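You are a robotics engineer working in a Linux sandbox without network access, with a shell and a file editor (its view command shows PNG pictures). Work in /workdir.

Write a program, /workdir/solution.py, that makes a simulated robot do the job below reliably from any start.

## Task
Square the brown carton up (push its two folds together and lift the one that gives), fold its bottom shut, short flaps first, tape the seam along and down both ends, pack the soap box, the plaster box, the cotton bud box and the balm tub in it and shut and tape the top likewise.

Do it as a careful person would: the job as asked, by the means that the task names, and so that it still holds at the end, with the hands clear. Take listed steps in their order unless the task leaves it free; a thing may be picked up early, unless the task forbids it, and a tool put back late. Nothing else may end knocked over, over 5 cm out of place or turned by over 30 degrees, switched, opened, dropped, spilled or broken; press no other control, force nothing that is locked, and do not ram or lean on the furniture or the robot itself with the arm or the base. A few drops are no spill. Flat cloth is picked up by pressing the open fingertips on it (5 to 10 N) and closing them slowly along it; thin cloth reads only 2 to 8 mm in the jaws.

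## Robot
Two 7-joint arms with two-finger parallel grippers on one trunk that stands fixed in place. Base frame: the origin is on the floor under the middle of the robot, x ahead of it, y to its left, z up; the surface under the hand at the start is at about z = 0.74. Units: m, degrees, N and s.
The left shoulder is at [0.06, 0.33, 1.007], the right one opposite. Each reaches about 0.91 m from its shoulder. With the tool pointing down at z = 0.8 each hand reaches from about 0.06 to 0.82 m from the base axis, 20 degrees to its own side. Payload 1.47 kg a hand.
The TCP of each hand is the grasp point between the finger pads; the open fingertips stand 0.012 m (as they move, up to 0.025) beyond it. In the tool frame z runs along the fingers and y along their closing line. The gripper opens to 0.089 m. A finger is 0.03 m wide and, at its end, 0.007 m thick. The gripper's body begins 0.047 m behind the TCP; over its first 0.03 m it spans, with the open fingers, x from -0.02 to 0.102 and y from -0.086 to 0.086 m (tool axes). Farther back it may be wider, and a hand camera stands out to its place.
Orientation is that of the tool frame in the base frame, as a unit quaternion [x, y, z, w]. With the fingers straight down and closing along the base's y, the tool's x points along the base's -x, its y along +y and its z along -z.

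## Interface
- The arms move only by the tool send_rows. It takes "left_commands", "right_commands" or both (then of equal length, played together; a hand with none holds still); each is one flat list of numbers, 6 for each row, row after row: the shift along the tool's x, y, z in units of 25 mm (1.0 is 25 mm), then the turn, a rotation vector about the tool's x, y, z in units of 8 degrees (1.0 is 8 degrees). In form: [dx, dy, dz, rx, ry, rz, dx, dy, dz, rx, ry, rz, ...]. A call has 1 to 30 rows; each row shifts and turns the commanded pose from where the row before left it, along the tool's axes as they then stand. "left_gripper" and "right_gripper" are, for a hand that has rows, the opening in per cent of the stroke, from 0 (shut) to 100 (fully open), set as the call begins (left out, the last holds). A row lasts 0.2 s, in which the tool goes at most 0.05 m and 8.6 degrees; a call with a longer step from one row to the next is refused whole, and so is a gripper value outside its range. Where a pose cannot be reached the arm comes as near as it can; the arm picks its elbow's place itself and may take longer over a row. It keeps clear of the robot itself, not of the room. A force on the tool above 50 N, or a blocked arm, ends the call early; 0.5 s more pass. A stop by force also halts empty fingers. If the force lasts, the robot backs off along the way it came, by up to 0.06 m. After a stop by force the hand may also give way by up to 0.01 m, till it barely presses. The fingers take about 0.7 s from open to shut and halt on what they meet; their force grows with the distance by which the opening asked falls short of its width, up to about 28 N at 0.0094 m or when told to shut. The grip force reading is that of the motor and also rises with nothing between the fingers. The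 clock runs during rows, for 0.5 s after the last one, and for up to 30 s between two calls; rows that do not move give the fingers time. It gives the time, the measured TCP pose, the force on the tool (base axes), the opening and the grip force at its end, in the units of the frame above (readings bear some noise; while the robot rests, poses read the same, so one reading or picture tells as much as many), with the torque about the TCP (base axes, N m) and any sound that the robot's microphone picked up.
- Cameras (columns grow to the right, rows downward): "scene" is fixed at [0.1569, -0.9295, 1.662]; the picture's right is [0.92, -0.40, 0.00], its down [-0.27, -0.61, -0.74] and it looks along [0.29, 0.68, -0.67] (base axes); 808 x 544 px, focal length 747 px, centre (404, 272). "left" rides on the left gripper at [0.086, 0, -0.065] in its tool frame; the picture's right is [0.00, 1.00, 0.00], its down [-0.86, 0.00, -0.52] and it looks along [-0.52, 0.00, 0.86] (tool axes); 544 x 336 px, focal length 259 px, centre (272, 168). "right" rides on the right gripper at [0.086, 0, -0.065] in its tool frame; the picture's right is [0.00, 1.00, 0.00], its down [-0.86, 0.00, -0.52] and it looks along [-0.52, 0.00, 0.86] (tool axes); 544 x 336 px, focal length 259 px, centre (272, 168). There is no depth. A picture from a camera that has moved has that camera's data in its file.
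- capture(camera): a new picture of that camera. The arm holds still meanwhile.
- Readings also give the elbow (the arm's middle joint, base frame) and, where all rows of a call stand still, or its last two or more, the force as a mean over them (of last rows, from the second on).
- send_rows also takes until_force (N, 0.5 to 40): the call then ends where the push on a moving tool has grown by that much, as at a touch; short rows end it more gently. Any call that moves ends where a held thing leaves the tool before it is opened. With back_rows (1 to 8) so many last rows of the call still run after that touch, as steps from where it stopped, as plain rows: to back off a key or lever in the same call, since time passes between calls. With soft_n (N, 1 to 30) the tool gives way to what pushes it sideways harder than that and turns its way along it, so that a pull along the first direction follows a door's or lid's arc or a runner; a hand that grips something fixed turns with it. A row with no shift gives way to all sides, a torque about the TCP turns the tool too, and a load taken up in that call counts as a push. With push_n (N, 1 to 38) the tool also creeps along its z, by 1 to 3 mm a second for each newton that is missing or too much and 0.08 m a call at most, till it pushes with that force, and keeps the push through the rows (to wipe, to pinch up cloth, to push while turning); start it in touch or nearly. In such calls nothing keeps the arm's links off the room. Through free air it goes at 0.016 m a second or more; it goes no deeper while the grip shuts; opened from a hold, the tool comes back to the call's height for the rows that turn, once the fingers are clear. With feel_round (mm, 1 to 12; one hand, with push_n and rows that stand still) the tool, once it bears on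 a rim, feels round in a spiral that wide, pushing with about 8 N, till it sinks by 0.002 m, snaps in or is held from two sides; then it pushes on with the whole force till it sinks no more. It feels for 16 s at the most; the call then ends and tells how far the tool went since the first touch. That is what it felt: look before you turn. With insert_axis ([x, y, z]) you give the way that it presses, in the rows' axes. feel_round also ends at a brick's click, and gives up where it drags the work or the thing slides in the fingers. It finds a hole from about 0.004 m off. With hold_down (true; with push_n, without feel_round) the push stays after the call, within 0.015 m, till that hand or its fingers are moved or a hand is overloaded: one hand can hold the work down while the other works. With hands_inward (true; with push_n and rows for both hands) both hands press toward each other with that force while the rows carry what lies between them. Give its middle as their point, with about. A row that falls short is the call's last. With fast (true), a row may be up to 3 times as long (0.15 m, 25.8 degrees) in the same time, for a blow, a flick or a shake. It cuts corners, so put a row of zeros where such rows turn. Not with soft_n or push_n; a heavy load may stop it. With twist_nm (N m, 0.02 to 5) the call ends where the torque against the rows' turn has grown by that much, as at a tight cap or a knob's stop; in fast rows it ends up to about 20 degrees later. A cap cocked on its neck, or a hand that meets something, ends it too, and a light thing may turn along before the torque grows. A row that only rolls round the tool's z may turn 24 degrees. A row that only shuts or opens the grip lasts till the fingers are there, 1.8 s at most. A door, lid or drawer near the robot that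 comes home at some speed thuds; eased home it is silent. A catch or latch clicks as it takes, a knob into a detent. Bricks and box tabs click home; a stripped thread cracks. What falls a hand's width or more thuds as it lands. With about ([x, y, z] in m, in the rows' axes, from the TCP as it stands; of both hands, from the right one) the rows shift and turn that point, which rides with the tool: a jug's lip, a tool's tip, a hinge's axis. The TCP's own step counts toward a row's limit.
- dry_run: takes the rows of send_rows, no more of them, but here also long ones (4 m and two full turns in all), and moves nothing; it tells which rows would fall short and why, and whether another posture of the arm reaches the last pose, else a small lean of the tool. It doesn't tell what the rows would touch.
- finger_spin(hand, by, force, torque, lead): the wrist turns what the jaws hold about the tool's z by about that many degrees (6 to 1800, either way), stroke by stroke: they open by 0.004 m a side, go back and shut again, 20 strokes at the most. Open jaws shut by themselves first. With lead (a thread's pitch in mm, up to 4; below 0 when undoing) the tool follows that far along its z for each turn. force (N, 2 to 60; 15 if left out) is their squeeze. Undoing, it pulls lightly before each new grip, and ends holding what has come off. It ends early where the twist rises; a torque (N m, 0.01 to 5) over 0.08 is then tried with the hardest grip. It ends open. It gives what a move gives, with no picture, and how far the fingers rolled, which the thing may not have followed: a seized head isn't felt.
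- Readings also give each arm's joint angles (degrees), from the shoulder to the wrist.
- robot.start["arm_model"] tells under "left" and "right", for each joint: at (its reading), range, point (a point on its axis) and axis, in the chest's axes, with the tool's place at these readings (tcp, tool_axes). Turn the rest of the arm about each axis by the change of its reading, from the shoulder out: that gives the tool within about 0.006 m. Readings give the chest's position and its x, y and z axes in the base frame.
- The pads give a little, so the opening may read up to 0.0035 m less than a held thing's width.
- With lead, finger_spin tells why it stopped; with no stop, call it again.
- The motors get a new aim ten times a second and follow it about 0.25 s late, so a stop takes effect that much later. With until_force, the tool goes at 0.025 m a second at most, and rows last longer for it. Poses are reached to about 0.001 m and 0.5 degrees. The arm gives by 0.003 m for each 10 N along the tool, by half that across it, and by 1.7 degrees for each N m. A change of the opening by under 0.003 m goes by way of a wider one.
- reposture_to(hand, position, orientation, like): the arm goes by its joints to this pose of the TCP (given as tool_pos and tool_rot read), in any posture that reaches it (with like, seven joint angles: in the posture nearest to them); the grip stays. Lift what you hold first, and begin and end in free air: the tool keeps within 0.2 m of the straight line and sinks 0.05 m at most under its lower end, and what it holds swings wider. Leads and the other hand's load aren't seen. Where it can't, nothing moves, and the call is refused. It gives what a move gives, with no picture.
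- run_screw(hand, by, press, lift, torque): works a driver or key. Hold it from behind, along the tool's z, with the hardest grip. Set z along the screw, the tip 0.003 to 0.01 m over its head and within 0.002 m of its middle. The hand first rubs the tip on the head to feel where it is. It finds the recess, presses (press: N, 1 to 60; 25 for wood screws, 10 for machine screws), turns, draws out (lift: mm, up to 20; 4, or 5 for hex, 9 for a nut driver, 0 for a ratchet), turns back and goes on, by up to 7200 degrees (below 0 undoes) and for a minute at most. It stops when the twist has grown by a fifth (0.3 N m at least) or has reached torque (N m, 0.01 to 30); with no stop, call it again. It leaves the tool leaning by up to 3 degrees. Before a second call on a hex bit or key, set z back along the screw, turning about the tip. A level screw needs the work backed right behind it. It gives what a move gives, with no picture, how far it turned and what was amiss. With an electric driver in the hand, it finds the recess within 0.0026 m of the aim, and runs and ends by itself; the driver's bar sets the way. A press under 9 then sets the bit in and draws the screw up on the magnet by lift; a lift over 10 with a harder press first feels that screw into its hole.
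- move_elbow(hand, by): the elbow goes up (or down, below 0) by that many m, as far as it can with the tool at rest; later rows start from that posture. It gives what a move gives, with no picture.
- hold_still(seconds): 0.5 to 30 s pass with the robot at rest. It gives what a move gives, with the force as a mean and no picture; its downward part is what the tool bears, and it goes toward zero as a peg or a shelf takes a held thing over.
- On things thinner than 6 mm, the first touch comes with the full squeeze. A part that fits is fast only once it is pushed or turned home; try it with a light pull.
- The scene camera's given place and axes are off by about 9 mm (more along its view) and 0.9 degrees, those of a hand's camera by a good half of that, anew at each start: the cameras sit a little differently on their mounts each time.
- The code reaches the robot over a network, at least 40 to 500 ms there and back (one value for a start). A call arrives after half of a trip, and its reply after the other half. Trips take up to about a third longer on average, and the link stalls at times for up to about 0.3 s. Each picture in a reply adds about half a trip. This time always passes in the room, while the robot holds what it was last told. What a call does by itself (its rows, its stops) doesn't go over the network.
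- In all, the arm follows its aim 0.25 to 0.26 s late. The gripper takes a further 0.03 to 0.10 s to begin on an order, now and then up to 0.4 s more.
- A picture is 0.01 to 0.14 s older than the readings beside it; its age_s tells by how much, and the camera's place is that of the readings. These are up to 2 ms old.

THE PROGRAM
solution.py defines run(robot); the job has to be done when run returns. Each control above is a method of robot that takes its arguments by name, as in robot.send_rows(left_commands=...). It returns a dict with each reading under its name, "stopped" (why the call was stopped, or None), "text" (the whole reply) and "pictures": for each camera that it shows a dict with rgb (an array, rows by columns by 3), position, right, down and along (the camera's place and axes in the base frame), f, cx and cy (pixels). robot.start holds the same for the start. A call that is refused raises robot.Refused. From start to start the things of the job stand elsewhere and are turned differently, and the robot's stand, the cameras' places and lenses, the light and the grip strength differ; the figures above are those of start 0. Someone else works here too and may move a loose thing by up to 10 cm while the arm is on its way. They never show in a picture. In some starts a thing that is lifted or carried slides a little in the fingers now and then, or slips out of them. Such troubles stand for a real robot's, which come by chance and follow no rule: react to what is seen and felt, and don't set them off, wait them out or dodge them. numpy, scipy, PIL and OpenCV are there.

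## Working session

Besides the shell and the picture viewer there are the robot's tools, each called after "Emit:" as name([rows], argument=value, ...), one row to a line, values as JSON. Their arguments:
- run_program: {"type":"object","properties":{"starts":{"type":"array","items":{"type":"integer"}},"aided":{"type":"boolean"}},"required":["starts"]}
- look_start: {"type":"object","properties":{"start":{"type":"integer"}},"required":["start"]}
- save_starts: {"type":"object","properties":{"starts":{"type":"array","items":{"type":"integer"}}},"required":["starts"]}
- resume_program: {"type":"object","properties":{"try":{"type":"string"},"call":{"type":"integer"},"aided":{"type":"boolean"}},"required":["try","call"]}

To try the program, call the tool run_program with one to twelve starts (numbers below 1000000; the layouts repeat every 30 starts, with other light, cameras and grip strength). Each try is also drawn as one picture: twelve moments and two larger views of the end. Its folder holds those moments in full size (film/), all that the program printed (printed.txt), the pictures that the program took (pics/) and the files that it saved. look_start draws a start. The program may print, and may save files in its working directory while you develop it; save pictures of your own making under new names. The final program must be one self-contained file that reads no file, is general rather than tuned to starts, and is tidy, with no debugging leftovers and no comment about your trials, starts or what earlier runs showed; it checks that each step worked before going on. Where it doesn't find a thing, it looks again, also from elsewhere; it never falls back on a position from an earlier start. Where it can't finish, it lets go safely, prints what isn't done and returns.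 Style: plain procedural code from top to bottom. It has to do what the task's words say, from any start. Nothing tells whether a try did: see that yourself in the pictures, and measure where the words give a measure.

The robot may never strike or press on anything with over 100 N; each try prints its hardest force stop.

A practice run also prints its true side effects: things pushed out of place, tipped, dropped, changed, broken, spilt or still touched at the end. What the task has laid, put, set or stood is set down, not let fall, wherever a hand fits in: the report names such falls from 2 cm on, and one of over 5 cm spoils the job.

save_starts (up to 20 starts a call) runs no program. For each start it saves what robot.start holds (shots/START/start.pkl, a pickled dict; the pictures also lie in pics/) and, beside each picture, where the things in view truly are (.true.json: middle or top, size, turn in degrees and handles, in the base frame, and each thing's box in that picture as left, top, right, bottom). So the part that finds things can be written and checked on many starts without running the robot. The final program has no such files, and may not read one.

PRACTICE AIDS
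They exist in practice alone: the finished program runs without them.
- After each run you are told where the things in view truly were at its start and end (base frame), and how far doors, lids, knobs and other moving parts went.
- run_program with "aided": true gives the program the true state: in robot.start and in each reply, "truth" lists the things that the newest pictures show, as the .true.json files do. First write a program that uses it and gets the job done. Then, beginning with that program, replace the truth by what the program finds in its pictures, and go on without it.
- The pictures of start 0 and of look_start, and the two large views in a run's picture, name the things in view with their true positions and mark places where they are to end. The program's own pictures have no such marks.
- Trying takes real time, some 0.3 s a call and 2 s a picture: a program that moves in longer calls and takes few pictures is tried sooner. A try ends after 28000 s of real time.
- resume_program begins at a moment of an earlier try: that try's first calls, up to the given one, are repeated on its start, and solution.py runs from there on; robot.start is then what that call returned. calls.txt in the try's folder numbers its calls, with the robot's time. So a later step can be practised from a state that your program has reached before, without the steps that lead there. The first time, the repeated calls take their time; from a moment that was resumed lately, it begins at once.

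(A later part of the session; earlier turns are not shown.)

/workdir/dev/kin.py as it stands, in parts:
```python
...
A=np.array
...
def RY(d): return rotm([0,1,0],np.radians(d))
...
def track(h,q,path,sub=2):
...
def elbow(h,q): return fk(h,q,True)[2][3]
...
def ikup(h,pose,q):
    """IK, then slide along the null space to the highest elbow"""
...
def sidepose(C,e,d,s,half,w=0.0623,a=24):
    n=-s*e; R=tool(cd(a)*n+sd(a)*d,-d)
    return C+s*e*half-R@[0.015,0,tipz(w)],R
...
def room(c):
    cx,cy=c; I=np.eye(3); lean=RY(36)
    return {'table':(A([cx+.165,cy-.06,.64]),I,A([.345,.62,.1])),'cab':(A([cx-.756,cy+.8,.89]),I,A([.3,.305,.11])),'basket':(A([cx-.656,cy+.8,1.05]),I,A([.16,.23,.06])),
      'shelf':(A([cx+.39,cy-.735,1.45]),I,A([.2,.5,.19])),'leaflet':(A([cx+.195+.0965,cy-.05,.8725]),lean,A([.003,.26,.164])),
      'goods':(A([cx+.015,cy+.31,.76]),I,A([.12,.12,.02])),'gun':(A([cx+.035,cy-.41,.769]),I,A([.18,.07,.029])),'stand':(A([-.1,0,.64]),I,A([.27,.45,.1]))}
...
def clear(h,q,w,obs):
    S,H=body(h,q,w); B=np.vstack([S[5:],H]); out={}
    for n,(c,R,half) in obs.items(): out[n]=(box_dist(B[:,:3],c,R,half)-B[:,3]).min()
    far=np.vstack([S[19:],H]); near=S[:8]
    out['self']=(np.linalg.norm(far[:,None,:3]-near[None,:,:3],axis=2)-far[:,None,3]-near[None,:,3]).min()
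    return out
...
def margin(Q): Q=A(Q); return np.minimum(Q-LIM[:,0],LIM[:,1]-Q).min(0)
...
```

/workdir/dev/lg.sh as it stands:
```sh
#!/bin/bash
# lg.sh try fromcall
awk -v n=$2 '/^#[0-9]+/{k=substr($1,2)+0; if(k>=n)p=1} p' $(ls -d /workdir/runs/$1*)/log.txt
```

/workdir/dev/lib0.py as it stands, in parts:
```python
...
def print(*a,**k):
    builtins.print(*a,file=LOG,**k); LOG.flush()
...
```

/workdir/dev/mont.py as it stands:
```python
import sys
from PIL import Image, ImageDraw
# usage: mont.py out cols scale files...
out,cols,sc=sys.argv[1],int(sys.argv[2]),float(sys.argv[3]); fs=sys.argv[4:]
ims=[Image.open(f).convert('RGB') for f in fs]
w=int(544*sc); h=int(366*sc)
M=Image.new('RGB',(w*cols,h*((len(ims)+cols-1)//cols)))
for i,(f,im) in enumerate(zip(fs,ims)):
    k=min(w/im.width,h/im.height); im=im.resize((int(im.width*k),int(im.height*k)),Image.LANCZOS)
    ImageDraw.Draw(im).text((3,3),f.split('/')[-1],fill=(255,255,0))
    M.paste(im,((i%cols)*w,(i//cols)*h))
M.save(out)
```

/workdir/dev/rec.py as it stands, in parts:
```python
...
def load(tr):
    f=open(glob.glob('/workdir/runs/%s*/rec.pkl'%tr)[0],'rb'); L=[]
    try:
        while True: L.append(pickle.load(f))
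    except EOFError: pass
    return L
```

View /workdir/tmp/m.png

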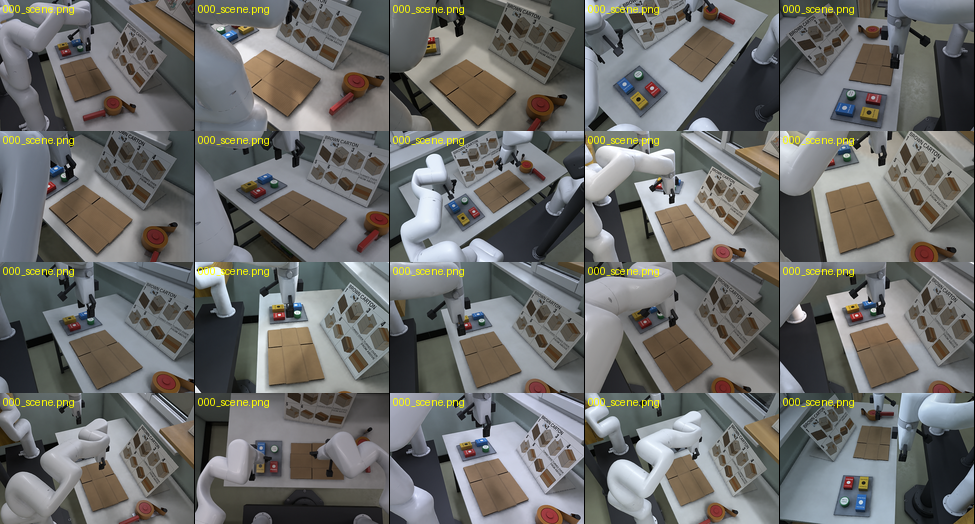

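```bash
cd /workdir
dev/lg.sh 038 96 | cut -c1-200 | head -24; cat dev/rec.py dev/cam.py; sed -n 120,200p dev/kin.py
python - <<'E'
import json,glob,numpy as np
for s in range(30):
    D={}
    for f in glob.glob(f'shots/{s}/pics/*.true.json'):
        T=json.load(open(f)); T=T if isinstance(T,list) else T.get('things',T)
        for t in T: D[t['name']]=t
    if s==0: print(list(D)); [print(D[k]) for k in D if 'tray' in k or 'soap' in k or 'tub' in k or 'gun' in k]
    g=D.get('red tape gun'); c=D.get('brown carton')
    import pickle; d=pickle.load(open(f'shots/{s}/start.pkl','rb'))
    print(s,c and c['centre'],g and (g['centre'],g['yaw']),'L',np.round(d['left_tool_pos'],2),d['left_joint angles'][6],'R',np.round(d['right_tool_pos'],2),d['right_joint angles'][6],d['pictures']['left']['f'],d['pictures']['right']['f'],d['chest position'])
E
```

```text
#96 s-0.113 h0.008 roller 556,-182,928 F [1.1, -1.7, -1.1] M [-0.31, 0.06, 0.02] g 22.9 FL 0,3,12 slip 3,1,-7 C[0.477,-0.07,0.866] y-88 t9  heard: rip
#96  t=225 L[559,6,946] e[3,2,9] F[0,3,12] C[0.477,-0.07,0.866] y-88 t90 G[0.564,-0.227,1.069] y-43 t93 bb:90 fb:90 ft:2 lb:90 rb:90 W89.3 
#97 s-0.100 h0.008 roller 557,-179,928 F [-0.2, -6.5, 0.8] M [-1.16, 0.0, -0.01] g 23.5 FL 1,2,12 slip 2,2,-7 C[0.477,-0.07,0.866] y-88 t9  
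#97  t=226 L[559,6,946] e[3,2,9] F[1,2,12] C[0.477,-0.07,0.866] y-88 t90 G[0.564,-0.221,1.071] y-58 t93 bb:90 fb:90 ft:2 lb:90 rb:90 W89.3 
#98 s-0.080 h0.008 roller 559,-165,930 F [0.5, -8.0, 3.4] M [-1.71, -0.29, -0.1] g 27.4 FL 1,2,12 slip 2,6,-7 C[0.477,-0.07,0.866] y-88 t9  
#98  t=228 L[559,6,946] e[3,2,9] F[1,2,12] C[0.477,-0.07,0.866] y-88 t90 G[0.565,-0.209,1.074] y-70 t93 bb:90 fb:90 ft:2 lb:90 rb:90 W89.3 
   (#99 : snap, rip )
#99 s-0.050 h0.008 roller 555,-113,933 F [-0.7, -0.4, 5.1] M [0.3, 0.11, 0.02] g 27.2 FL 1,2,12 slip 4,-1,-4 C[0.477,-0.07,0.866] y-88 t9  heard: snap, rip
#99  t=231 L[559,6,946] e[2,2,9] F[1,2,12] C[0.477,-0.07,0.866] y-88 t90 G[0.559,-0.16,1.072] y-90 t90 bb:90 fb:90 ft:2 lb:90 rb:90 W89.4 
   (#100 : rip )
#100 s-0.020 h0.008 roller 555,-84,933 F [-0.3, -0.6, 5.7] M [0.06, 0.06, 0.01] g 27.1 FL 0,2,12 slip 3,0,-3 C[0.477,-0.07,0.866] y-88 t9  heard: rip
#100  t=233 L[559,6,946] e[2,2,9] F[0,2,12] C[0.477,-0.07,0.866] y-88 t90 G[0.558,-0.131,1.073] y-94 t90 bb:90 fb:90 ft:2 lb:90 rb:90 W89.4 
#102 left off t=235 L[557,4,956] e[-0,0,-1] F[-0,0,-0] R[559,-112,1150] e[-1,2,6] F[-1,-1,5] C[0.477,-0.07,0.866] y-88 t90 G[0.559,-0.13,1.073] y-87 t90 bb:90 bt:-1 fb:90 ft:2 lb:90 rb:90 W89.4 
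      box 555,-67,866 u [-0.02  1.    0.  ] w [1.   0.01 0.  ] a [ 0.  0. -1.]
#104  t=237 L[556,9,1056] e[1,2,2] F[0,0,0] R[558,-112,1150] e[-1,2,6] F[0,-1,5] C[0.478,-0.07,0.866] y-88 t90 G[0.558,-0.13,1.073] y-81 t90 bb:90 bt:-1 fb:90 ft:2 lb:90 rb:90 W89.4 
      box 555,-67,866 u [-0.03  1.    0.  ] w [1.   0.02 0.  ] a [ 0.  0. -1.]
      qL [19.6, 13.2, 6.5, 91.0, 21.9, 66.6, 108.8] qR [11.3, -15.4, 15.9, 121.0, -29.2, 34.9, -135.1]
#106  roller 554,-85,933 F [0.2, 0.6, 3.2] M [0.03, -0.04, 0.0] g 27.2 FL -0,0,0 slip 2,0,-3 C[0.478,-0.07,0.866] y-88 t9  
#108 s-0.010 roller 554,-79,933 F [-0.6, -0.5, 3.6] M [-0.29, -0.09, 0.01] g 27.4 FL -0,-0,-1 slip 2,1,-3 C[0.478,-0.07,0.866] y-88 t9  
#110 s0.000 roller 555,-68,933 F [0.2, -0.2, 3.6] M [-0.24, -0.06, -0.04] g 27.1 FL -1,-0,-0 slip 2,0,-3 C[0.478,-0.07,0.866] y-88 t9  
   (#111 : rip )
#112 s0.010 roller 554,-56,933 F [-0.4, -0.8, 2.0] M [-0.19, -0.03, -0.02] g 27.1 FL 1,0,-1 slip 3,1,-4 C[0.478,-0.07,0.866] y-88 t9  
#114 s0.020 roller 554,-47,933 F [-0.1, -1.8, 0.6] M [-0.09, -0.01, 0.0] g 27.3 FL 0,0,0 slip 2,1,-3 C[0.478,-0.07,0.866] y-88 t9  heard: rip
#116 s0.030 roller 553,-36,933 F [0.0, 0.1, -2.2] M [0.2, 0.0, 0.0] g 27.3 FL 0,1,-0 slip 3,0,-3 C[0.478,-0.07,0.866] y-88 t9  
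import pickle,glob
def load(tr):
    f=open(glob.glob('/workdir/runs/%s*/rec.pkl'%tr)[0],'rb'); L=[]
    try:
        while True: L.append(pickle.load(f))
    except EOFError: pass
    return L
import json,numpy as np
from PIL import Image
def load(f):
    d=json.load(open(f.replace('.png','.json'))); d={k:np.array(v) if isinstance(v,list) else v for k,v in d.items()}
    d['rgb']=np.array(Image.open(f).convert('RGB')); return d
def ray(p,u,v): return p['along']+p['right']*(u-p['cx'])/p['f']+p['down']*(v-p['cy'])/p['f']
def onz(p,u,v,z):
    r=ray(p,u,v); return p['position']+r*(z-p['position'][2])/r[2]
def proj(p,X):
    d=np.asarray(X)-p['position']; z=d@p['along']; return np.stack([p['cx']+p['f']*(d@p['right'])/z,p['cy']+p['f']*(d@p['down'])/z],-1)
def tri(obs):
    M=np.zeros((3,3));b=np.zeros(3)
    for p,u,v in obs:
        r=ray(p,u,v); r/=np.linalg.norm(r); P=np.eye(3)-np.outer(r,r); M+=P; b+=P@p['position']
    return np.linalg.solve(M,b)
def ikup(h,pose,q):
    """IK, then slide along the null space to the highest elbow"""
    q,e=ik(h,pose,q,100)
    if e>1e-3: return q,e
    for k in range(60):
        p,R,P,Ax=fk(h,q,True); J=np.vstack([np.cross(Ax,p-P).T,Ax.T]); n=np.linalg.svd(J)[2][-1]
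        cost=lambda q:-elbow(h,q)[2]+.02*(((q-LIM.mean(1))/(LIM[:,1]-LIM[:,0])*2)**8).sum()
        g=cost(q+n)-cost(q-n)
        if abs(g)<2e-5: break
        q,e=ik(h,pose,q-n*np.clip(g*4000,-6,6),20)
    return q,e
def sidepose(C,e,d,s,half,w=0.0623,a=24):
    n=-s*e; R=tool(cd(a)*n+sd(a)*d,-d)
    return C+s*e*half-R@[0.015,0,tipz(w)],R
X,Y,Z=np.eye(3)
def room(c):
    cx,cy=c; I=np.eye(3); lean=RY(36)
    return {'table':(A([cx+.165,cy-.06,.64]),I,A([.345,.62,.1])),'cab':(A([cx-.756,cy+.8,.89]),I,A([.3,.305,.11])),'basket':(A([cx-.656,cy+.8,1.05]),I,A([.16,.23,.06])),
      'shelf':(A([cx+.39,cy-.735,1.45]),I,A([.2,.5,.19])),'leaflet':(A([cx+.195+.0965,cy-.05,.8725]),lean,A([.003,.26,.164])),
      'goods':(A([cx+.015,cy+.31,.76]),I,A([.12,.12,.02])),'gun':(A([cx+.035,cy-.41,.769]),I,A([.18,.07,.029])),'stand':(A([-.1,0,.64]),I,A([.27,.45,.1]))}
def hand_sph(pose,w):
    t=tipz(w); L=[]
    for s in (-1,1):
        L+=[(x,s*(w/2+.003),z,.006) for x in (-.01,.01) for z in (t-.005,t-.025)]+[(0,s*(w/2+.015),t-.06,.014),(0,s*(.04+w*.38),-.047-w*.2,.012),(0,s*.028,-.07,.026),(0,s*.022,-.105,.033)]
    L+=[(0,0,-.15,.043),(-.042,0,-.106,.022),(.095,0,-.086,.023),(.055,0,-.115,.015)]
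    L=A(L); return np.c_[L[:,:3]@pose[1].T+pose[0],L[:,3]]
def body(h,q,w):
    S=arm_spheres(h,q); return S,hand_sph(fk(h,q),w)
def clear(h,q,w,obs):
    S,H=body(h,q,w); B=np.vstack([S[5:],H]); out={}
    for n,(c,R,half) in obs.items(): out[n]=(box_dist(B[:,:3],c,R,half)-B[:,3]).min()
    far=np.vstack([S[19:],H]); near=S[:8]
    out['self']=(np.linalg.norm(far[:,None,:3]-near[None,:,:3],axis=2)-far[:,None,3]-near[None,:,3]).min()
    return out
def between(qL,qR,wL,wR):
    a=np.vstack(body('left',qL,wL)); b=np.vstack(body('right',qR,wR))
    return (np.linalg.norm(a[:,None,:3]-b[None,:,:3],axis=2)-a[:,None,3]-b[None,:,3]).min()
def margin(Q): Q=A(Q); return np.minimum(Q-LIM[:,0],LIM[:,1]-Q).min(0)
def branches(h,pose):
    out=[]
    for q5,q6 in ((0,70),(80,70),(-80,70),(-80,-60),(0,-50)):
        for q7 in (-120,0,120):
            q,e=ik(h,pose,[15,20,0,120,q5,q6,q7],40)
            if e>1e-3 or any(np.abs(q-o)[4:].max()<70 for o in out): continue
            q,e=ikup(h,pose,q)
            if e>1e-3 or any(np.abs(q-o)[3:].max()<20 for o in out) or abs(q[2])>100: continue
            out.append(q)
    return out
['brown carton', 'soap box', 'brown carton inside', 'plaster box', 'cotton bud box', 'balm tub', 'brown carton left wall', 'brown carton left top flap', 'brown carton front top flap', 'brown carton back wall', 'brown carton back top flap', 'brown carton left bottom flap', 'brown carton front bottom flap', 'brown carton right wall', 'brown carton right top flap', 'brown carton back bottom flap']
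{'name': 'soap box', 'centre': [0.374, 0.305, 0.761], 'size': [0.052, 0.082, 0.03], 'yaw': -90.0, 'tilt': 0, 'foot_top_z': [0.746, 0.776], 'box': [228, 0, 276, 53]}
{'name': 'balm tub', 'centre': [0.496, 0.215, 0.762], 'size': [0.052, 0.052, 0.033], 'yaw': -90.0, 'tilt': 0, 'foot_top_z': [0.746, 0.779], 'box': [171, 94, 213, 136]}
0 [0.421, -0.005, 0.742] None L [0.46 0.33 1.04] -159.2 R [ 0.46 -0.03  0.98] -142.5 259.4 259.4 [0.0, -0.0001, 1.0069]
1 [0.371, -0.055, 0.742] None L [0.43 0.29 1.04] -166.4 R [ 0.45 -0.11  1.03] -150.4 259.4 259.4 [0.0002, 0.0, 1.0069]
2 [0.421, -0.055, 0.742] None L [0.43 0.34 1.08] 168.7 R [ 0.38 -0.09  1.07] -141.1 259.4 259.4 [0.0001, -0.0, 1.0072]
3 [0.371, -0.055, 0.742] None L [0.55 0.32 1.03] -147.5 R [ 0.45 -0.12  1.01] -150.7 259.4 259.4 [-0.0001, 0.0, 1.0071]
4 [0.571, -0.055, 0.742] None L [0.42 0.19 1.07] -149.0 R [ 0.45 -0.1   1.01] -149.4 259.4 259.4 [0.0001, 0.0002, 1.0073]
5 [0.571, -0.005, 0.742] None L [0.36 0.29 1.09] -150.0 R [ 0.38 -0.11  1.08] -141.3 259.4 259.4 [-0.0, 0.0, 1.007]
6 [0.471, -0.055, 0.742] None L [0.49 0.24 1.  ] -166.0 R [ 0.38 -0.09  1.07] -141.2 259.4 259.4 [0.0, 0.0, 1.007]
7 [0.521, -0.055, 0.742] None L [0.46 0.26 1.  ] -149.1 R [ 0.45 -0.11  1.05] -150.6 259.4 259.4 [0.0, -0.0, 1.007]
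8 [0.421, -0.055, 0.742] None L [0.44 0.31 1.03] -150.1 R [ 0.38 -0.1   1.07] -141.1 259.4 259.4 [-0.0, 0.0001, 1.0069]
9 [0.521, -0.055, 0.742] None L [0.41 0.22 1.08] -151.1 R [ 0.45 -0.12  0.99] -150.8 259.4 259.4 [-0.0001, 0.0001, 1.0069]
10 [0.371, -0.005, 0.742] None L [0.4  0.48 1.08] 151.9 R [0.51 0.01 0.99] -139.4 259.4 259.4 [0.0, -0.0001, 1.0071]
11 [0.521, -0.055, 0.742] None L [0.47 0.25 1.01] -145.5 R [ 0.45 -0.12  1.03] -150.1 259.4 259.4 [0.0, -0.0001, 1.0069]
12 [0.471, -0.005, 0.742] None L [0.43 0.32 1.  ] -159.7 R [ 0.46 -0.08  1.02] -147.7 259.4 259.4 [-0.0, 0.0001, 1.007]
13 [0.571, -0.055, 0.742] None L [0.4  0.23 1.05] -156.9 R [ 0.43 -0.18  1.04] -138.6 259.4 259.4 [0.0001, -0.0002, 1.0071]
14 [0.471, -0.055, 0.742] None L [0.39 0.26 1.07] -133.8 R [ 0.45 -0.1   1.04] -149.8 259.4 259.4 [-0.0002, 0.0, 1.007]
15 [0.471, -0.055, 0.742] None L [0.42 0.19 1.02] -143.8 R [ 0.45 -0.09  1.03] -149.0 259.4 259.4 [0.0001, -0.0, 1.007]
16 [0.471, -0.055, 0.742] None L [0.42 0.2  1.08] -155.2 R [ 0.44 -0.15  1.02] -141.1 259.4 259.4 [-0.0001, 0.0, 1.0071]
17 [0.471, 0.045, 0.742] None L [0.44 0.33 1.  ] -164.3 R [ 0.46 -0.02  1.02] -142.2 259.4 259.4 [-0.0001, -0.0001, 1.0071]
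18 [0.421, -0.055, 0.742] None L [0.42 0.2  1.01] -136.1 R [ 0.38 -0.08  1.07] -141.1 259.4 259.4 [0.0, 0.0001, 1.0071]
19 [0.421, -0.055, 0.742] None L [0.38 0.27 1.07] -143.4 R [ 0.45 -0.13  1.02] -150.4 259.4 259.4 [0.0, -0.0001, 1.0068]
20 [0.571, -0.055, 0.742] ([0.581, -0.468, 0.769], 6.0) L [0.39 0.25 1.05] -157.9 R [ 0.54 -0.15  0.98] -154.1 259.4 259.4 [0.0, 0.0001, 1.0071]
21 [0.471, -0.055, 0.742] None L [0.45 0.26 0.99] -147.3 R [ 0.43 -0.17  1.01] -139.9 259.4 259.4 [0.0001, 0.0001, 1.0072]
22 [0.571, 0.045, 0.742] None L [0.37 0.35 1.08] 152.3 R [ 0.45 -0.1   1.05] -149.9 259.4 259.4 [0.0003, -0.0003, 1.007]
23 [0.568, -0.004, 0.742] None L [0.51 0.42 1.04] 155.4 R [ 0.46 -0.07  1.02] -146.5 259.4 259.4 [0.0001, -0.0001, 1.007]
24 [0.471, -0.055, 0.742] None L [0.4  0.24 1.04] -138.4 R [ 0.39 -0.06  1.06] -141.1 259.4 259.4 [-0.0001, -0.0, 1.007]
25 [0.471, -0.055, 0.742] None L [0.39 0.25 1.06] -158.3 R [ 0.45 -0.11  1.03] -150.4 259.4 259.4 [0.0, -0.0002, 1.0069]
26 [0.371, -0.055, 0.742] None L [0.47 0.37 1.05] 163.9 R [ 0.46 -0.07  1.04] -147.0 259.4 259.4 [0.0, -0.0, 1.0069]
27 None None L [0.48 0.44 1.  ] 163.5 R [0.49 0.02 1.05] -138.2 259.4 259.4 [-0.0, -0.0002, 1.007]
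28 [0.421, -0.005, 0.742] None L [0.45 0.45 1.  ] 154.5 R [0.46 0.01 1.03] -137.9 259.4 259.4 [-0.0, -0.0001, 1.0069]
29 [0.521, -0.005, 0.742] None L [0.37 0.28 1.08] -140.0 R [ 0.46 -0.04  1.04] -143.4 259.4 259.4 [0.0001, 0.0, 1.007]
```

```bash
cd /workdir; python dev/mont.py tmp/m.png 4 0.6 $(for s in 0 1 2 3 4 6 9 10 12 20 23 27; do ls shots/$s/pics/*left.png shots/$s/pics/*right.png; done)
```

```text
(no output)
```

View /workdir/tmp/m.png

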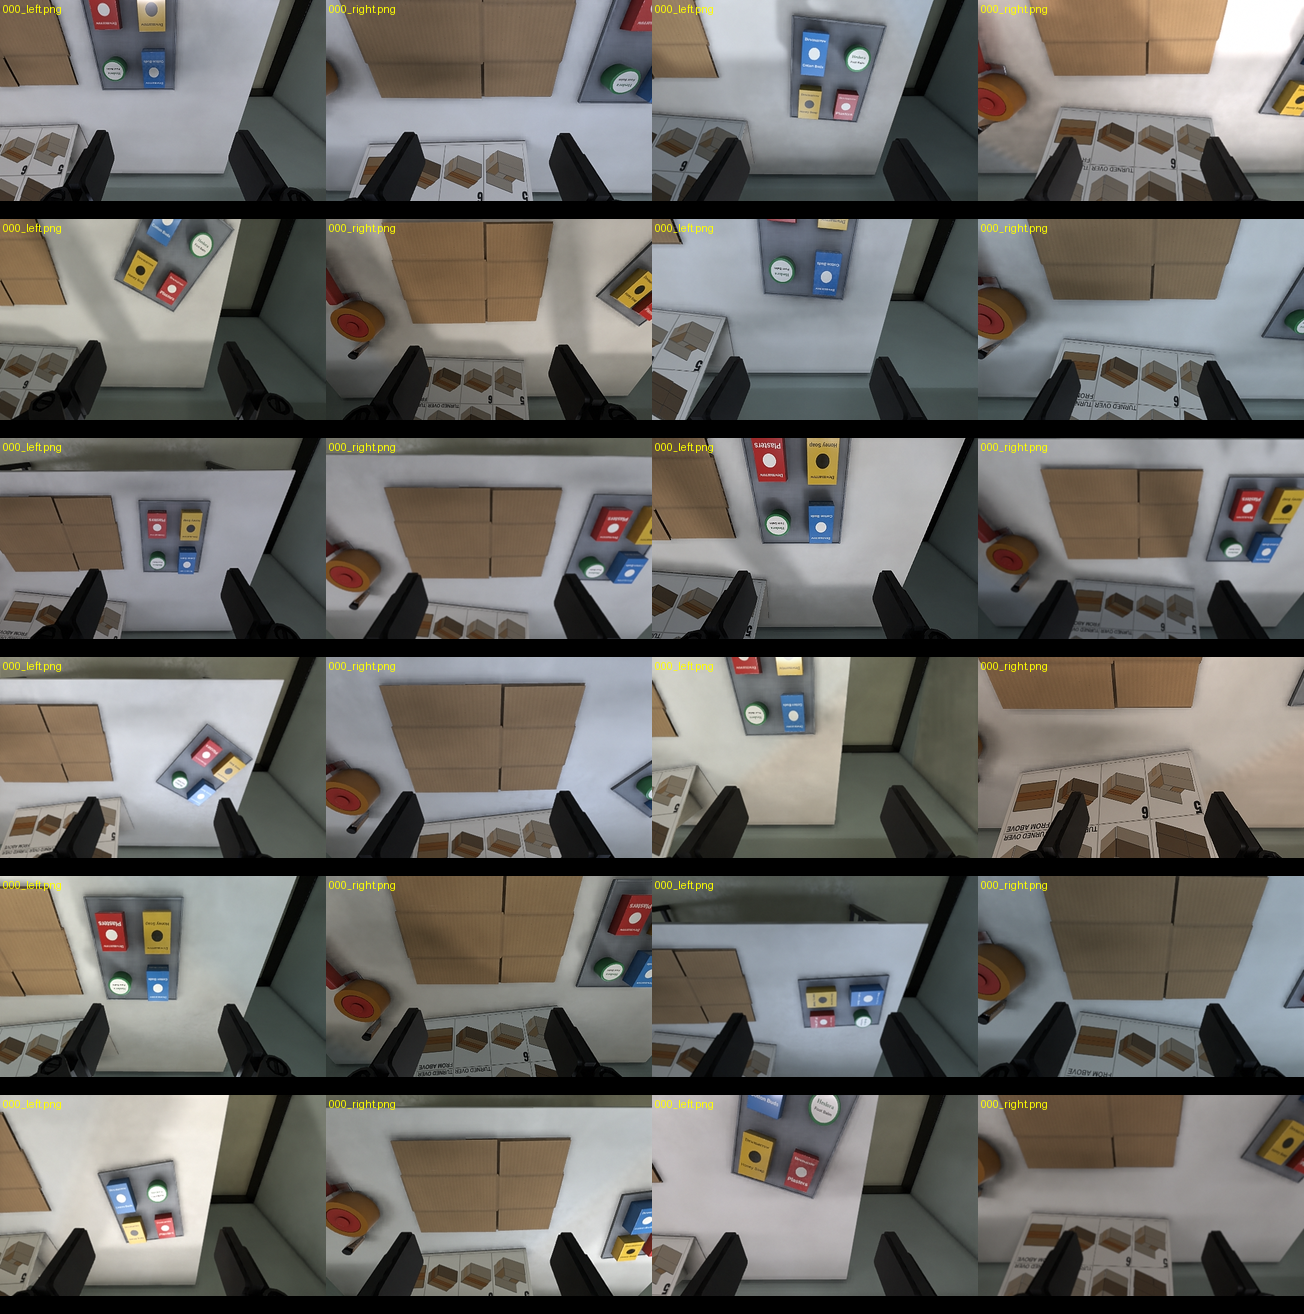

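```bash
cd /workdir; df -h . | tail -1; cat > tmp/s8.py <<'E'
import sys; sys.path.insert(0,'dev')
from kin import *
def flip(cx,cy,a0,a1,z0,z1,seed,c):
    out=[]; Q={}
    for h,s in (('left',1),('right',-1)):
        sp=lambda z,an,half:sidepose(A([cx,cy,z]),Y,RY(an)@-Z,s,half,a=38)
        q,e=ikup(h,sp(z0+.2,0,.19),[15,15,0,120]+seed)
        path=[sp(z0+.1,a0/2,.15),sp(z0,a0,.14),sp(z0,a0,.113),sp(.905,a0,.113)]+[sp(.905,a,.113) for a in np.linspace(a0,a1,7)[1:]]+[sp(z1,a1,.113),sp(z1,a1,.14),sp(z1+.1,a1/2,.16),sp(z1+.2,0,.19)]
        T=A(track(h,q,path)); Q[h]=T
        cl=[clear(h,x,.062,room(c)) for x in T]
        print('  ',h,'q0',q.round(),'a0',T[2].round(),'a1',T[-4].round(),'mar',margin(T).min().round(),'elb %.2f'%min(elbow(h,x)[2] for x in T),{k:int(1000*min(x[k] for x in cl)) for k in cl[0] if min(x[k] for x in cl)<.03})
for c,cx,cy in (((.371,-.055),.44,-.135),((.371,-.005),.44,-.11),((.571,.045),.49,-.09),((.571,-.055),.49,-.135)):
    for a0,a1,z0,z1 in ((-15,75,.8185,.866),(-15,75,.866,.8185),(-30,60,.8185,.792)):
        print(c,cx,cy,a0,a1,z0); flip(cx,cy,a0,a1,z0,z1,[75,55,-145],c)
E
python tmp/s8.py; python - <<'E'
import sys; sys.path.insert(0,'/workdir/dev')
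from rec import load
for n in ('041','045'):
    L=load(n); seen=set()
    for i,(nm,kw,r) in enumerate(L[1:]):
        if isinstance(r,dict) and ('out of reach' in r['text'] or r['stopped']):
            k=r['text'][:40]
            if k not in seen: seen.add(k); print(n,i+1,r['stopped'],'||',r['text'][:500].replace('\n',' / '))
print([t for t in L[-1][2]['truth'] if 'inside' in t['name'] or 'tray' in t['name'] or 'gun' in t['name']], L[-1][2].keys(), L[-1][2]['pictures']['scene'].keys())
E
```

```text
/dev/vda        252G  2.3G   79G   3% /
(0.371, -0.055) 0.44 -0.135 -15 75 0.8185
   left q0 [  15.  -13.   -2.  135.   60.   61. -109.] a0 [  24.   14.    6.  138.  106.   38. -164.] a1 [ 12.  41.   1. 102.  65.  96. -68.] mar 10.0 elb 1.19 {}
   right q0 [  -6.   -4.  -23.  122.   42.   92. -129.] a0 [  -1.    9.  -16.  144.   69.   62. -168.] a1 [ -4.  44. -15.  96.  45. 118. -83.] mar 6.0 elb 1.18 {}
(0.371, -0.055) 0.44 -0.135 -15 75 0.866
   left q0 [  14.  -16.   -2.  131.   57.   66. -103.] a0 [  24.    6.    7.  139.   99.   37. -154.] a1 [ 12.  47.   1.  99.  65.  94. -71.] mar 21.0 elb 1.17 {'table': 14, 'leaflet': 20, 'goods': 7}
   right q0 [ -10.   -6.  -20.  117.   42.   97. -124.] a0 [  -4.    1.  -14.  145.   63.   64. -160.] a1 [ -7.  50. -12.  94.  44. 114. -85.] mar 14.0 elb 1.15 {'table': 14, 'gun': -13}
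(0.371, -0.055) 0.44 -0.135 -30 60 0.8185
   left q0 [  15.  -13.   -2.  135.   60.   61. -109.] a0 [  26.   13.    6.  141.  126.   38. -192.] a1 [ 15.  44.   0. 105.  65.  84. -84.] mar -17.0 elb 1.18 {'table': 3, 'goods': 0}
   right q0 [  -6.   -4.  -23.  122.   42.   92. -129.] a0 [  -1.    8.  -17.  149.   80.   62. -189.] a1 [ -4.  46. -14. 101.  45. 104. -99.] mar -14.0 elb 1.17 {'table': 3, 'gun': -19}
(0.371, -0.005) 0.44 -0.11 -15 75 0.8185
   left q0 [  12.  -14.   -3.  135.   59.   65. -111.] a0 [  21.   12.    5.  140.  104.   40. -165.] a1 [ 10.  40.   0. 103.  63.  98. -69.] mar 10.0 elb 1.20 {}
   right q0 [  -7.   -7.  -19.  125.   43.   90. -127.] a0 [  -1.    8.  -12.  145.   72.   60. -167.] a1 [ -5.  43. -12.  98.  46. 115. -81.] mar 7.0 elb 1.18 {'gun': 15}
(0.371, -0.005) 0.44 -0.11 -15 75 0.866
   left q0 [  10.  -17.   -2.  131.   56.   69. -105.] a0 [  20.    4.    7.  142.   96.   39. -154.] a1 [  9.  47.   2. 100.  62.  95. -72.] mar 20.0 elb 1.17 {'table': 14, 'leaflet': 7, 'goods': 24}
   right q0 [ -11.   -9.  -15.  120.   43.   95. -122.] a0 [  -5.   -0.   -8.  146.   66.   61. -159.] a1 [ -7.  48.  -8.  97.  44. 111. -82.] mar 15.0 elb 1.16 {'table': 14, 'gun': -16}
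(0.371, -0.005) 0.44 -0.11 -30 60 0.8185
   left q0 [  12.  -14.   -3.  135.   59.   65. -111.] a0 [  23.   11.    5.  143.  122.   40. -191.] a1 [ 13.  43.  -0. 106.  63.  85. -86.] mar -16.0 elb 1.19 {'table': 3, 'leaflet': 24, 'goods': 12}
   right q0 [  -7.   -7.  -19.  125.   43.   90. -127.] a0 [  -0.    7.  -13.  150.   84.   59. -189.] a1 [ -4.  44. -11. 103.  45. 101. -97.] mar -14.0 elb 1.18 {'table': 3, 'gun': -25}
(0.571, 0.045) 0.49 -0.09 -15 75 0.8185
   left q0 [  11.   -5.   -6.  126.   57.   68. -113.] a0 [  18.   17.    2.  133.   96.   43. -161.] a1 [  8.  48.  -1.  90.  62. 103. -65.] mar 14.0 elb 1.17 {}
   right q0 [  -3.    1.  -18.  118.   47.   88. -125.] a0 [   3.   15.  -11.  136.   75.   59. -164.] a1 [ -3.  50. -11.  86.  51. 118. -75.] mar 10.0 elb 1.15 {'gun': 4}
(0.571, 0.045) 0.49 -0.09 -15 75 0.866
   left q0 [  11.   -8.   -6.  122.   55.   72. -107.] a0 [  19.   10.    2.  134.   89.   43. -152.] a1 [  8.  54.  -1.  87.  61. 101. -68.] mar 23.0 elb 1.14 {'table': 14, 'goods': 28}
   right q0 [  -2.   -1.  -19.  113.   47.   93. -120.] a0 [   4.    7.  -12.  137.   70.   61. -157.] a1 [ -3.  56. -11.  83.  51. 116. -78.] mar 17.0 elb 1.12 {'table': 14, 'gun': -21}
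(0.571, 0.045) 0.49 -0.09 -30 60 0.8185
   left q0 [  11.   -5.   -6.  126.   57.   68. -113.] a0 [  20.   16.    2.  137.  113.   42. -187.] a1 [ 10.  49.  -2.  94.  60.  91. -82.] mar -12.0 elb 1.16 {'table': 3, 'goods': 28}
   right q0 [  -3.    1.  -18.  118.   47.   88. -125.] a0 [   3.   13.  -11.  142.   87.   58. -186.] a1 [ -2.  51. -11.  91.  49. 104. -91.] mar -11.0 elb 1.15 {'table': 3, 'gun': -34}
(0.571, -0.055) 0.49 -0.135 -15 75 0.8185
   left q0 [  14.   -4.   -3.  125.   60.   63. -110.] a0 [  22.   20.    5.  129.  100.   39. -160.] a1 [ 11.  49.   2.  88.  64.  99. -63.] mar 15.0 elb 1.16 {}
   right q0 [ -10.    4.  -17.  113.   46.   93. -128.] a0 [  -5.   16.  -10.  134.   69.   63. -165.] a1 [ -9.  52. -10.  82.  47. 121. -76.] mar 10.0 elb 1.14 {}
(0.571, -0.055) 0.49 -0.135 -15 75 0.866
   left q0 [  14.   -7.   -3.  121.   57.   67. -104.] a0 [  22.   12.    5.  131.   93.   38. -151.] a1 [ 11.  55.   2.  86.  64.  98. -66.] mar 24.0 elb 1.13 {'table': 14, 'goods': 7}
   right q0 [  -6.    3.  -22.  108.   45.   98. -123.] a0 [   0.    9.  -16.  135.   65.   65. -158.] a1 [ -6.  58. -14.  79.  49. 120. -80.] mar 16.0 elb 1.11 {'table': 14, 'gun': -13}
(0.571, -0.055) 0.49 -0.135 -30 60 0.8185
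   left q0 [  14.   -4.   -3.  125.   60.   63. -110.] a0 [  23.   18.    5.  132.  119.   38. -187.] a1 [ 13.  51.   1.  92.  62.  87. -79.] mar -12.0 elb 1.15 {'table': 3, 'goods': 0}
   right q0 [ -10.    4.  -17.  113.   46.   93. -128.] a0 [  -6.   14.  -10.  140.   81.   61. -186.] a1 [ -8.  52. -10.  88.  45. 107. -92.] mar -11.0 elb 1.14 {'table': 3, 'gun': -19}
041 40 stopped in row 4 (right hand): the held thing left the tool; the commanded pose is now the measured one || time_s: 100.0 / left_tool_pos: [0.4997, 0.0336, 0.8664] / left_tool_rot: [0.669, -0.23, -0.231, 0.668] / left_contact_force: [0.3, 0.6, -0.3] / left_moment: [0.0, 0.01, 0.03] / left_width: 0.0621 / left_gripper_force: 0.0 / left_joint angles: [3.5, 56.0, 5.8, 82.0, 62.9, 107.1, -50.7] / left_elbow: [0.3308, 0.3056, 1.1266] / right_tool_pos: [0.5003, -0.2534, 0.8651] / right_tool_rot: [-0.668, -0.23, 0.231, 0.669] / right_contact_force: [-0.9, -0.3, 0.2] / right_moment: [0.01, 0.01, -0.07] / right_width: 0.0621 / right_grip
041 84 None || time_s: 216.6 / left_tool_pos: [0.5033, -0.1409, 0.9434] / left_tool_rot: [0.879, -0.25, 0.388, 0.115] / left_contact_force: [-1.6, -1.8, 11.0] / left_moment: [-0.14, 0.04, -0.06] / left_width: 0.058 / left_gripper_force: 1.9 / left_joint angles: [30.1, 18.2, 14.9, 113.0, -82.6, 12.1, 87.6] / left_elbow: [0.1764, 0.2489, 1.2697] / right_tool_pos: [0.5738, -0.1326, 1.2317] / right_tool_rot: [0.986, -0.02, -0.029, -0.161] / right_contact_force: [-1.0, 0.1, -4.3] / right_moment: [-0.33, 0.03, 0.01] / right_width: 0.022 / righ
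041 106 stopped in row 5 (left hand): the held thing left the tool; the commanded pose is now the measured one || time_s: 249.0 / left_tool_pos: [0.44, -0.128, 0.9755] / left_tool_rot: [0.887, -0.251, 0.377, 0.094] / left_contact_force: [-0.5, 0.2, 0.9] / left_moment: [-0.01, 0.01, -0.02] / left_width: 0.0597 / left_gripper_force: 0.8 / left_joint angles: [30.9, 5.8, 19.5, 123.6, -67.4, 17.2, 77.8] / left_elbow: [0.1172, 0.275, 1.2942] / right_tool_pos: [0.5213, -0.2467, 1.1474] / right_tool_rot: [0.957, -0.026, -0.031, -0.288] / right_contact_force: [0.5, 1.2, 0.7] / right_moment: [-0.09, 0.0, 0.01] / right_width: 0.0 / right_gripper
045 40 stopped in row 4 (left hand): the held thing left the tool; the commanded pose is now the measured one || time_s: 100.4 / left_tool_pos: [0.4925, 0.0109, 0.8666] / left_tool_rot: [0.67, -0.231, -0.231, 0.667] / left_contact_force: [0.2, 0.6, 0.3] / left_moment: [0.02, -0.01, 0.02] / left_width: 0.0618 / left_gripper_force: 0.0 / left_joint angles: [5.3, 55.3, 6.6, 83.5, 64.2, 104.9, -50.6] / left_elbow: [0.3297, 0.302, 1.1333] / right_tool_pos: [0.492, -0.2802, 0.8652] / right_tool_rot: [-0.668, -0.229, 0.231, 0.669] / right_contact_force: [0.1, -0.2, -0.4] / right_moment: [0.01, -0.03, -0.03] / right_width: 0.0621 / right_gri
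045 113 stopped in row 5 (left hand): the held thing left the tool; the commanded pose is now the measured one || time_s: 253.0 / left_tool_pos: [0.5023, -0.1636, 0.9446] / left_tool_rot: [0.883, -0.246, 0.384, 0.108] / left_contact_force: [-0.3, 0.3, -0.1] / left_moment: [-0.06, -0.01, 0.01] / left_width: 0.0595 / left_gripper_force: 0.1 / left_joint angles: [32.9, 20.5, 15.0, 109.6, -76.3, 15.5, 82.9] / left_elbow: [0.1792, 0.2357, 1.266] / right_tool_pos: [0.5177, -0.0362, 1.1916] / right_tool_rot: [0.999, -0.022, 0.011, -0.038] / right_contact_force: [0.1, 1.1, -2.2] / right_moment: [-0.15, -0.05, -0.04] / right_width: 0.0219 / ri
045 162 stopped in row 6 (right hand): the force on the tool changed by as much as was asked; the commanded pose now lies on the row's line, as far along as the tool got || time_s: 337.6 / left_tool_pos: [0.4893, 0.0309, 1.016] / left_tool_rot: [0.885, -0.243, 0.383, 0.105] / left_contact_force: [-0.3, -0.2, -0.3] / left_moment: [0.01, 0.0, -0.01] / left_width: 0.0593 / left_gripper_force: 0.0 / left_joint angles: [33.1, -12.5, -1.7, 144.0, -27.3, 1.9, 27.6] / left_elbow: [0.0499, 0.3365, 1.3044] / right_tool_pos: [0.5502, -0.4557, 0.7892] / right_tool_rot: [0.998, 0.069, 0.002, 0.001] / right_contact_force: [-0.5, 0.1, -1.3] / right_moment: [-0.01, 0.01, -0.01] / right_width: 0.022 / right_g
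045 180 stopped in row 3 (right hand): the held thing left the tool; the commanded pose is now the measured one || time_s: 377.6 / left_tool_pos: [0.4998, 0.0048, 0.8194] / left_tool_rot: [0.704, -0.471, 0.043, 0.531] / left_contact_force: [-0.8, -0.1, 0.3] / left_moment: [0.03, -0.01, -0.01] / left_width: 0.0621 / left_gripper_force: 0.0 / left_joint angles: [58.0, 62.4, -60.8, 97.8, 98.1, 115.1, -94.2] / left_elbow: [0.243, 0.1227, 1.121] / right_tool_pos: [0.4999, -0.2758, 0.8192] / right_tool_rot: [0.706, 0.468, 0.043, -0.531] / right_contact_force: [0.1, -0.1, -0.7] / right_moment: [0.01, 0.05, 0.0] / right_width: 0.0616 / right_g
[{'name': 'brown carton inside', 'top': [0.493, -0.131, 0.748], 'size': [0.208, 0.138], 'yaw': -91.0}] dict_keys(['stopped', 'text', 'taken', 'truth', 'pictures']) dict_keys(['position', 'right', 'down', 'along', 'f', 'cx', 'cy', 'age_s', 'rgb'])
```

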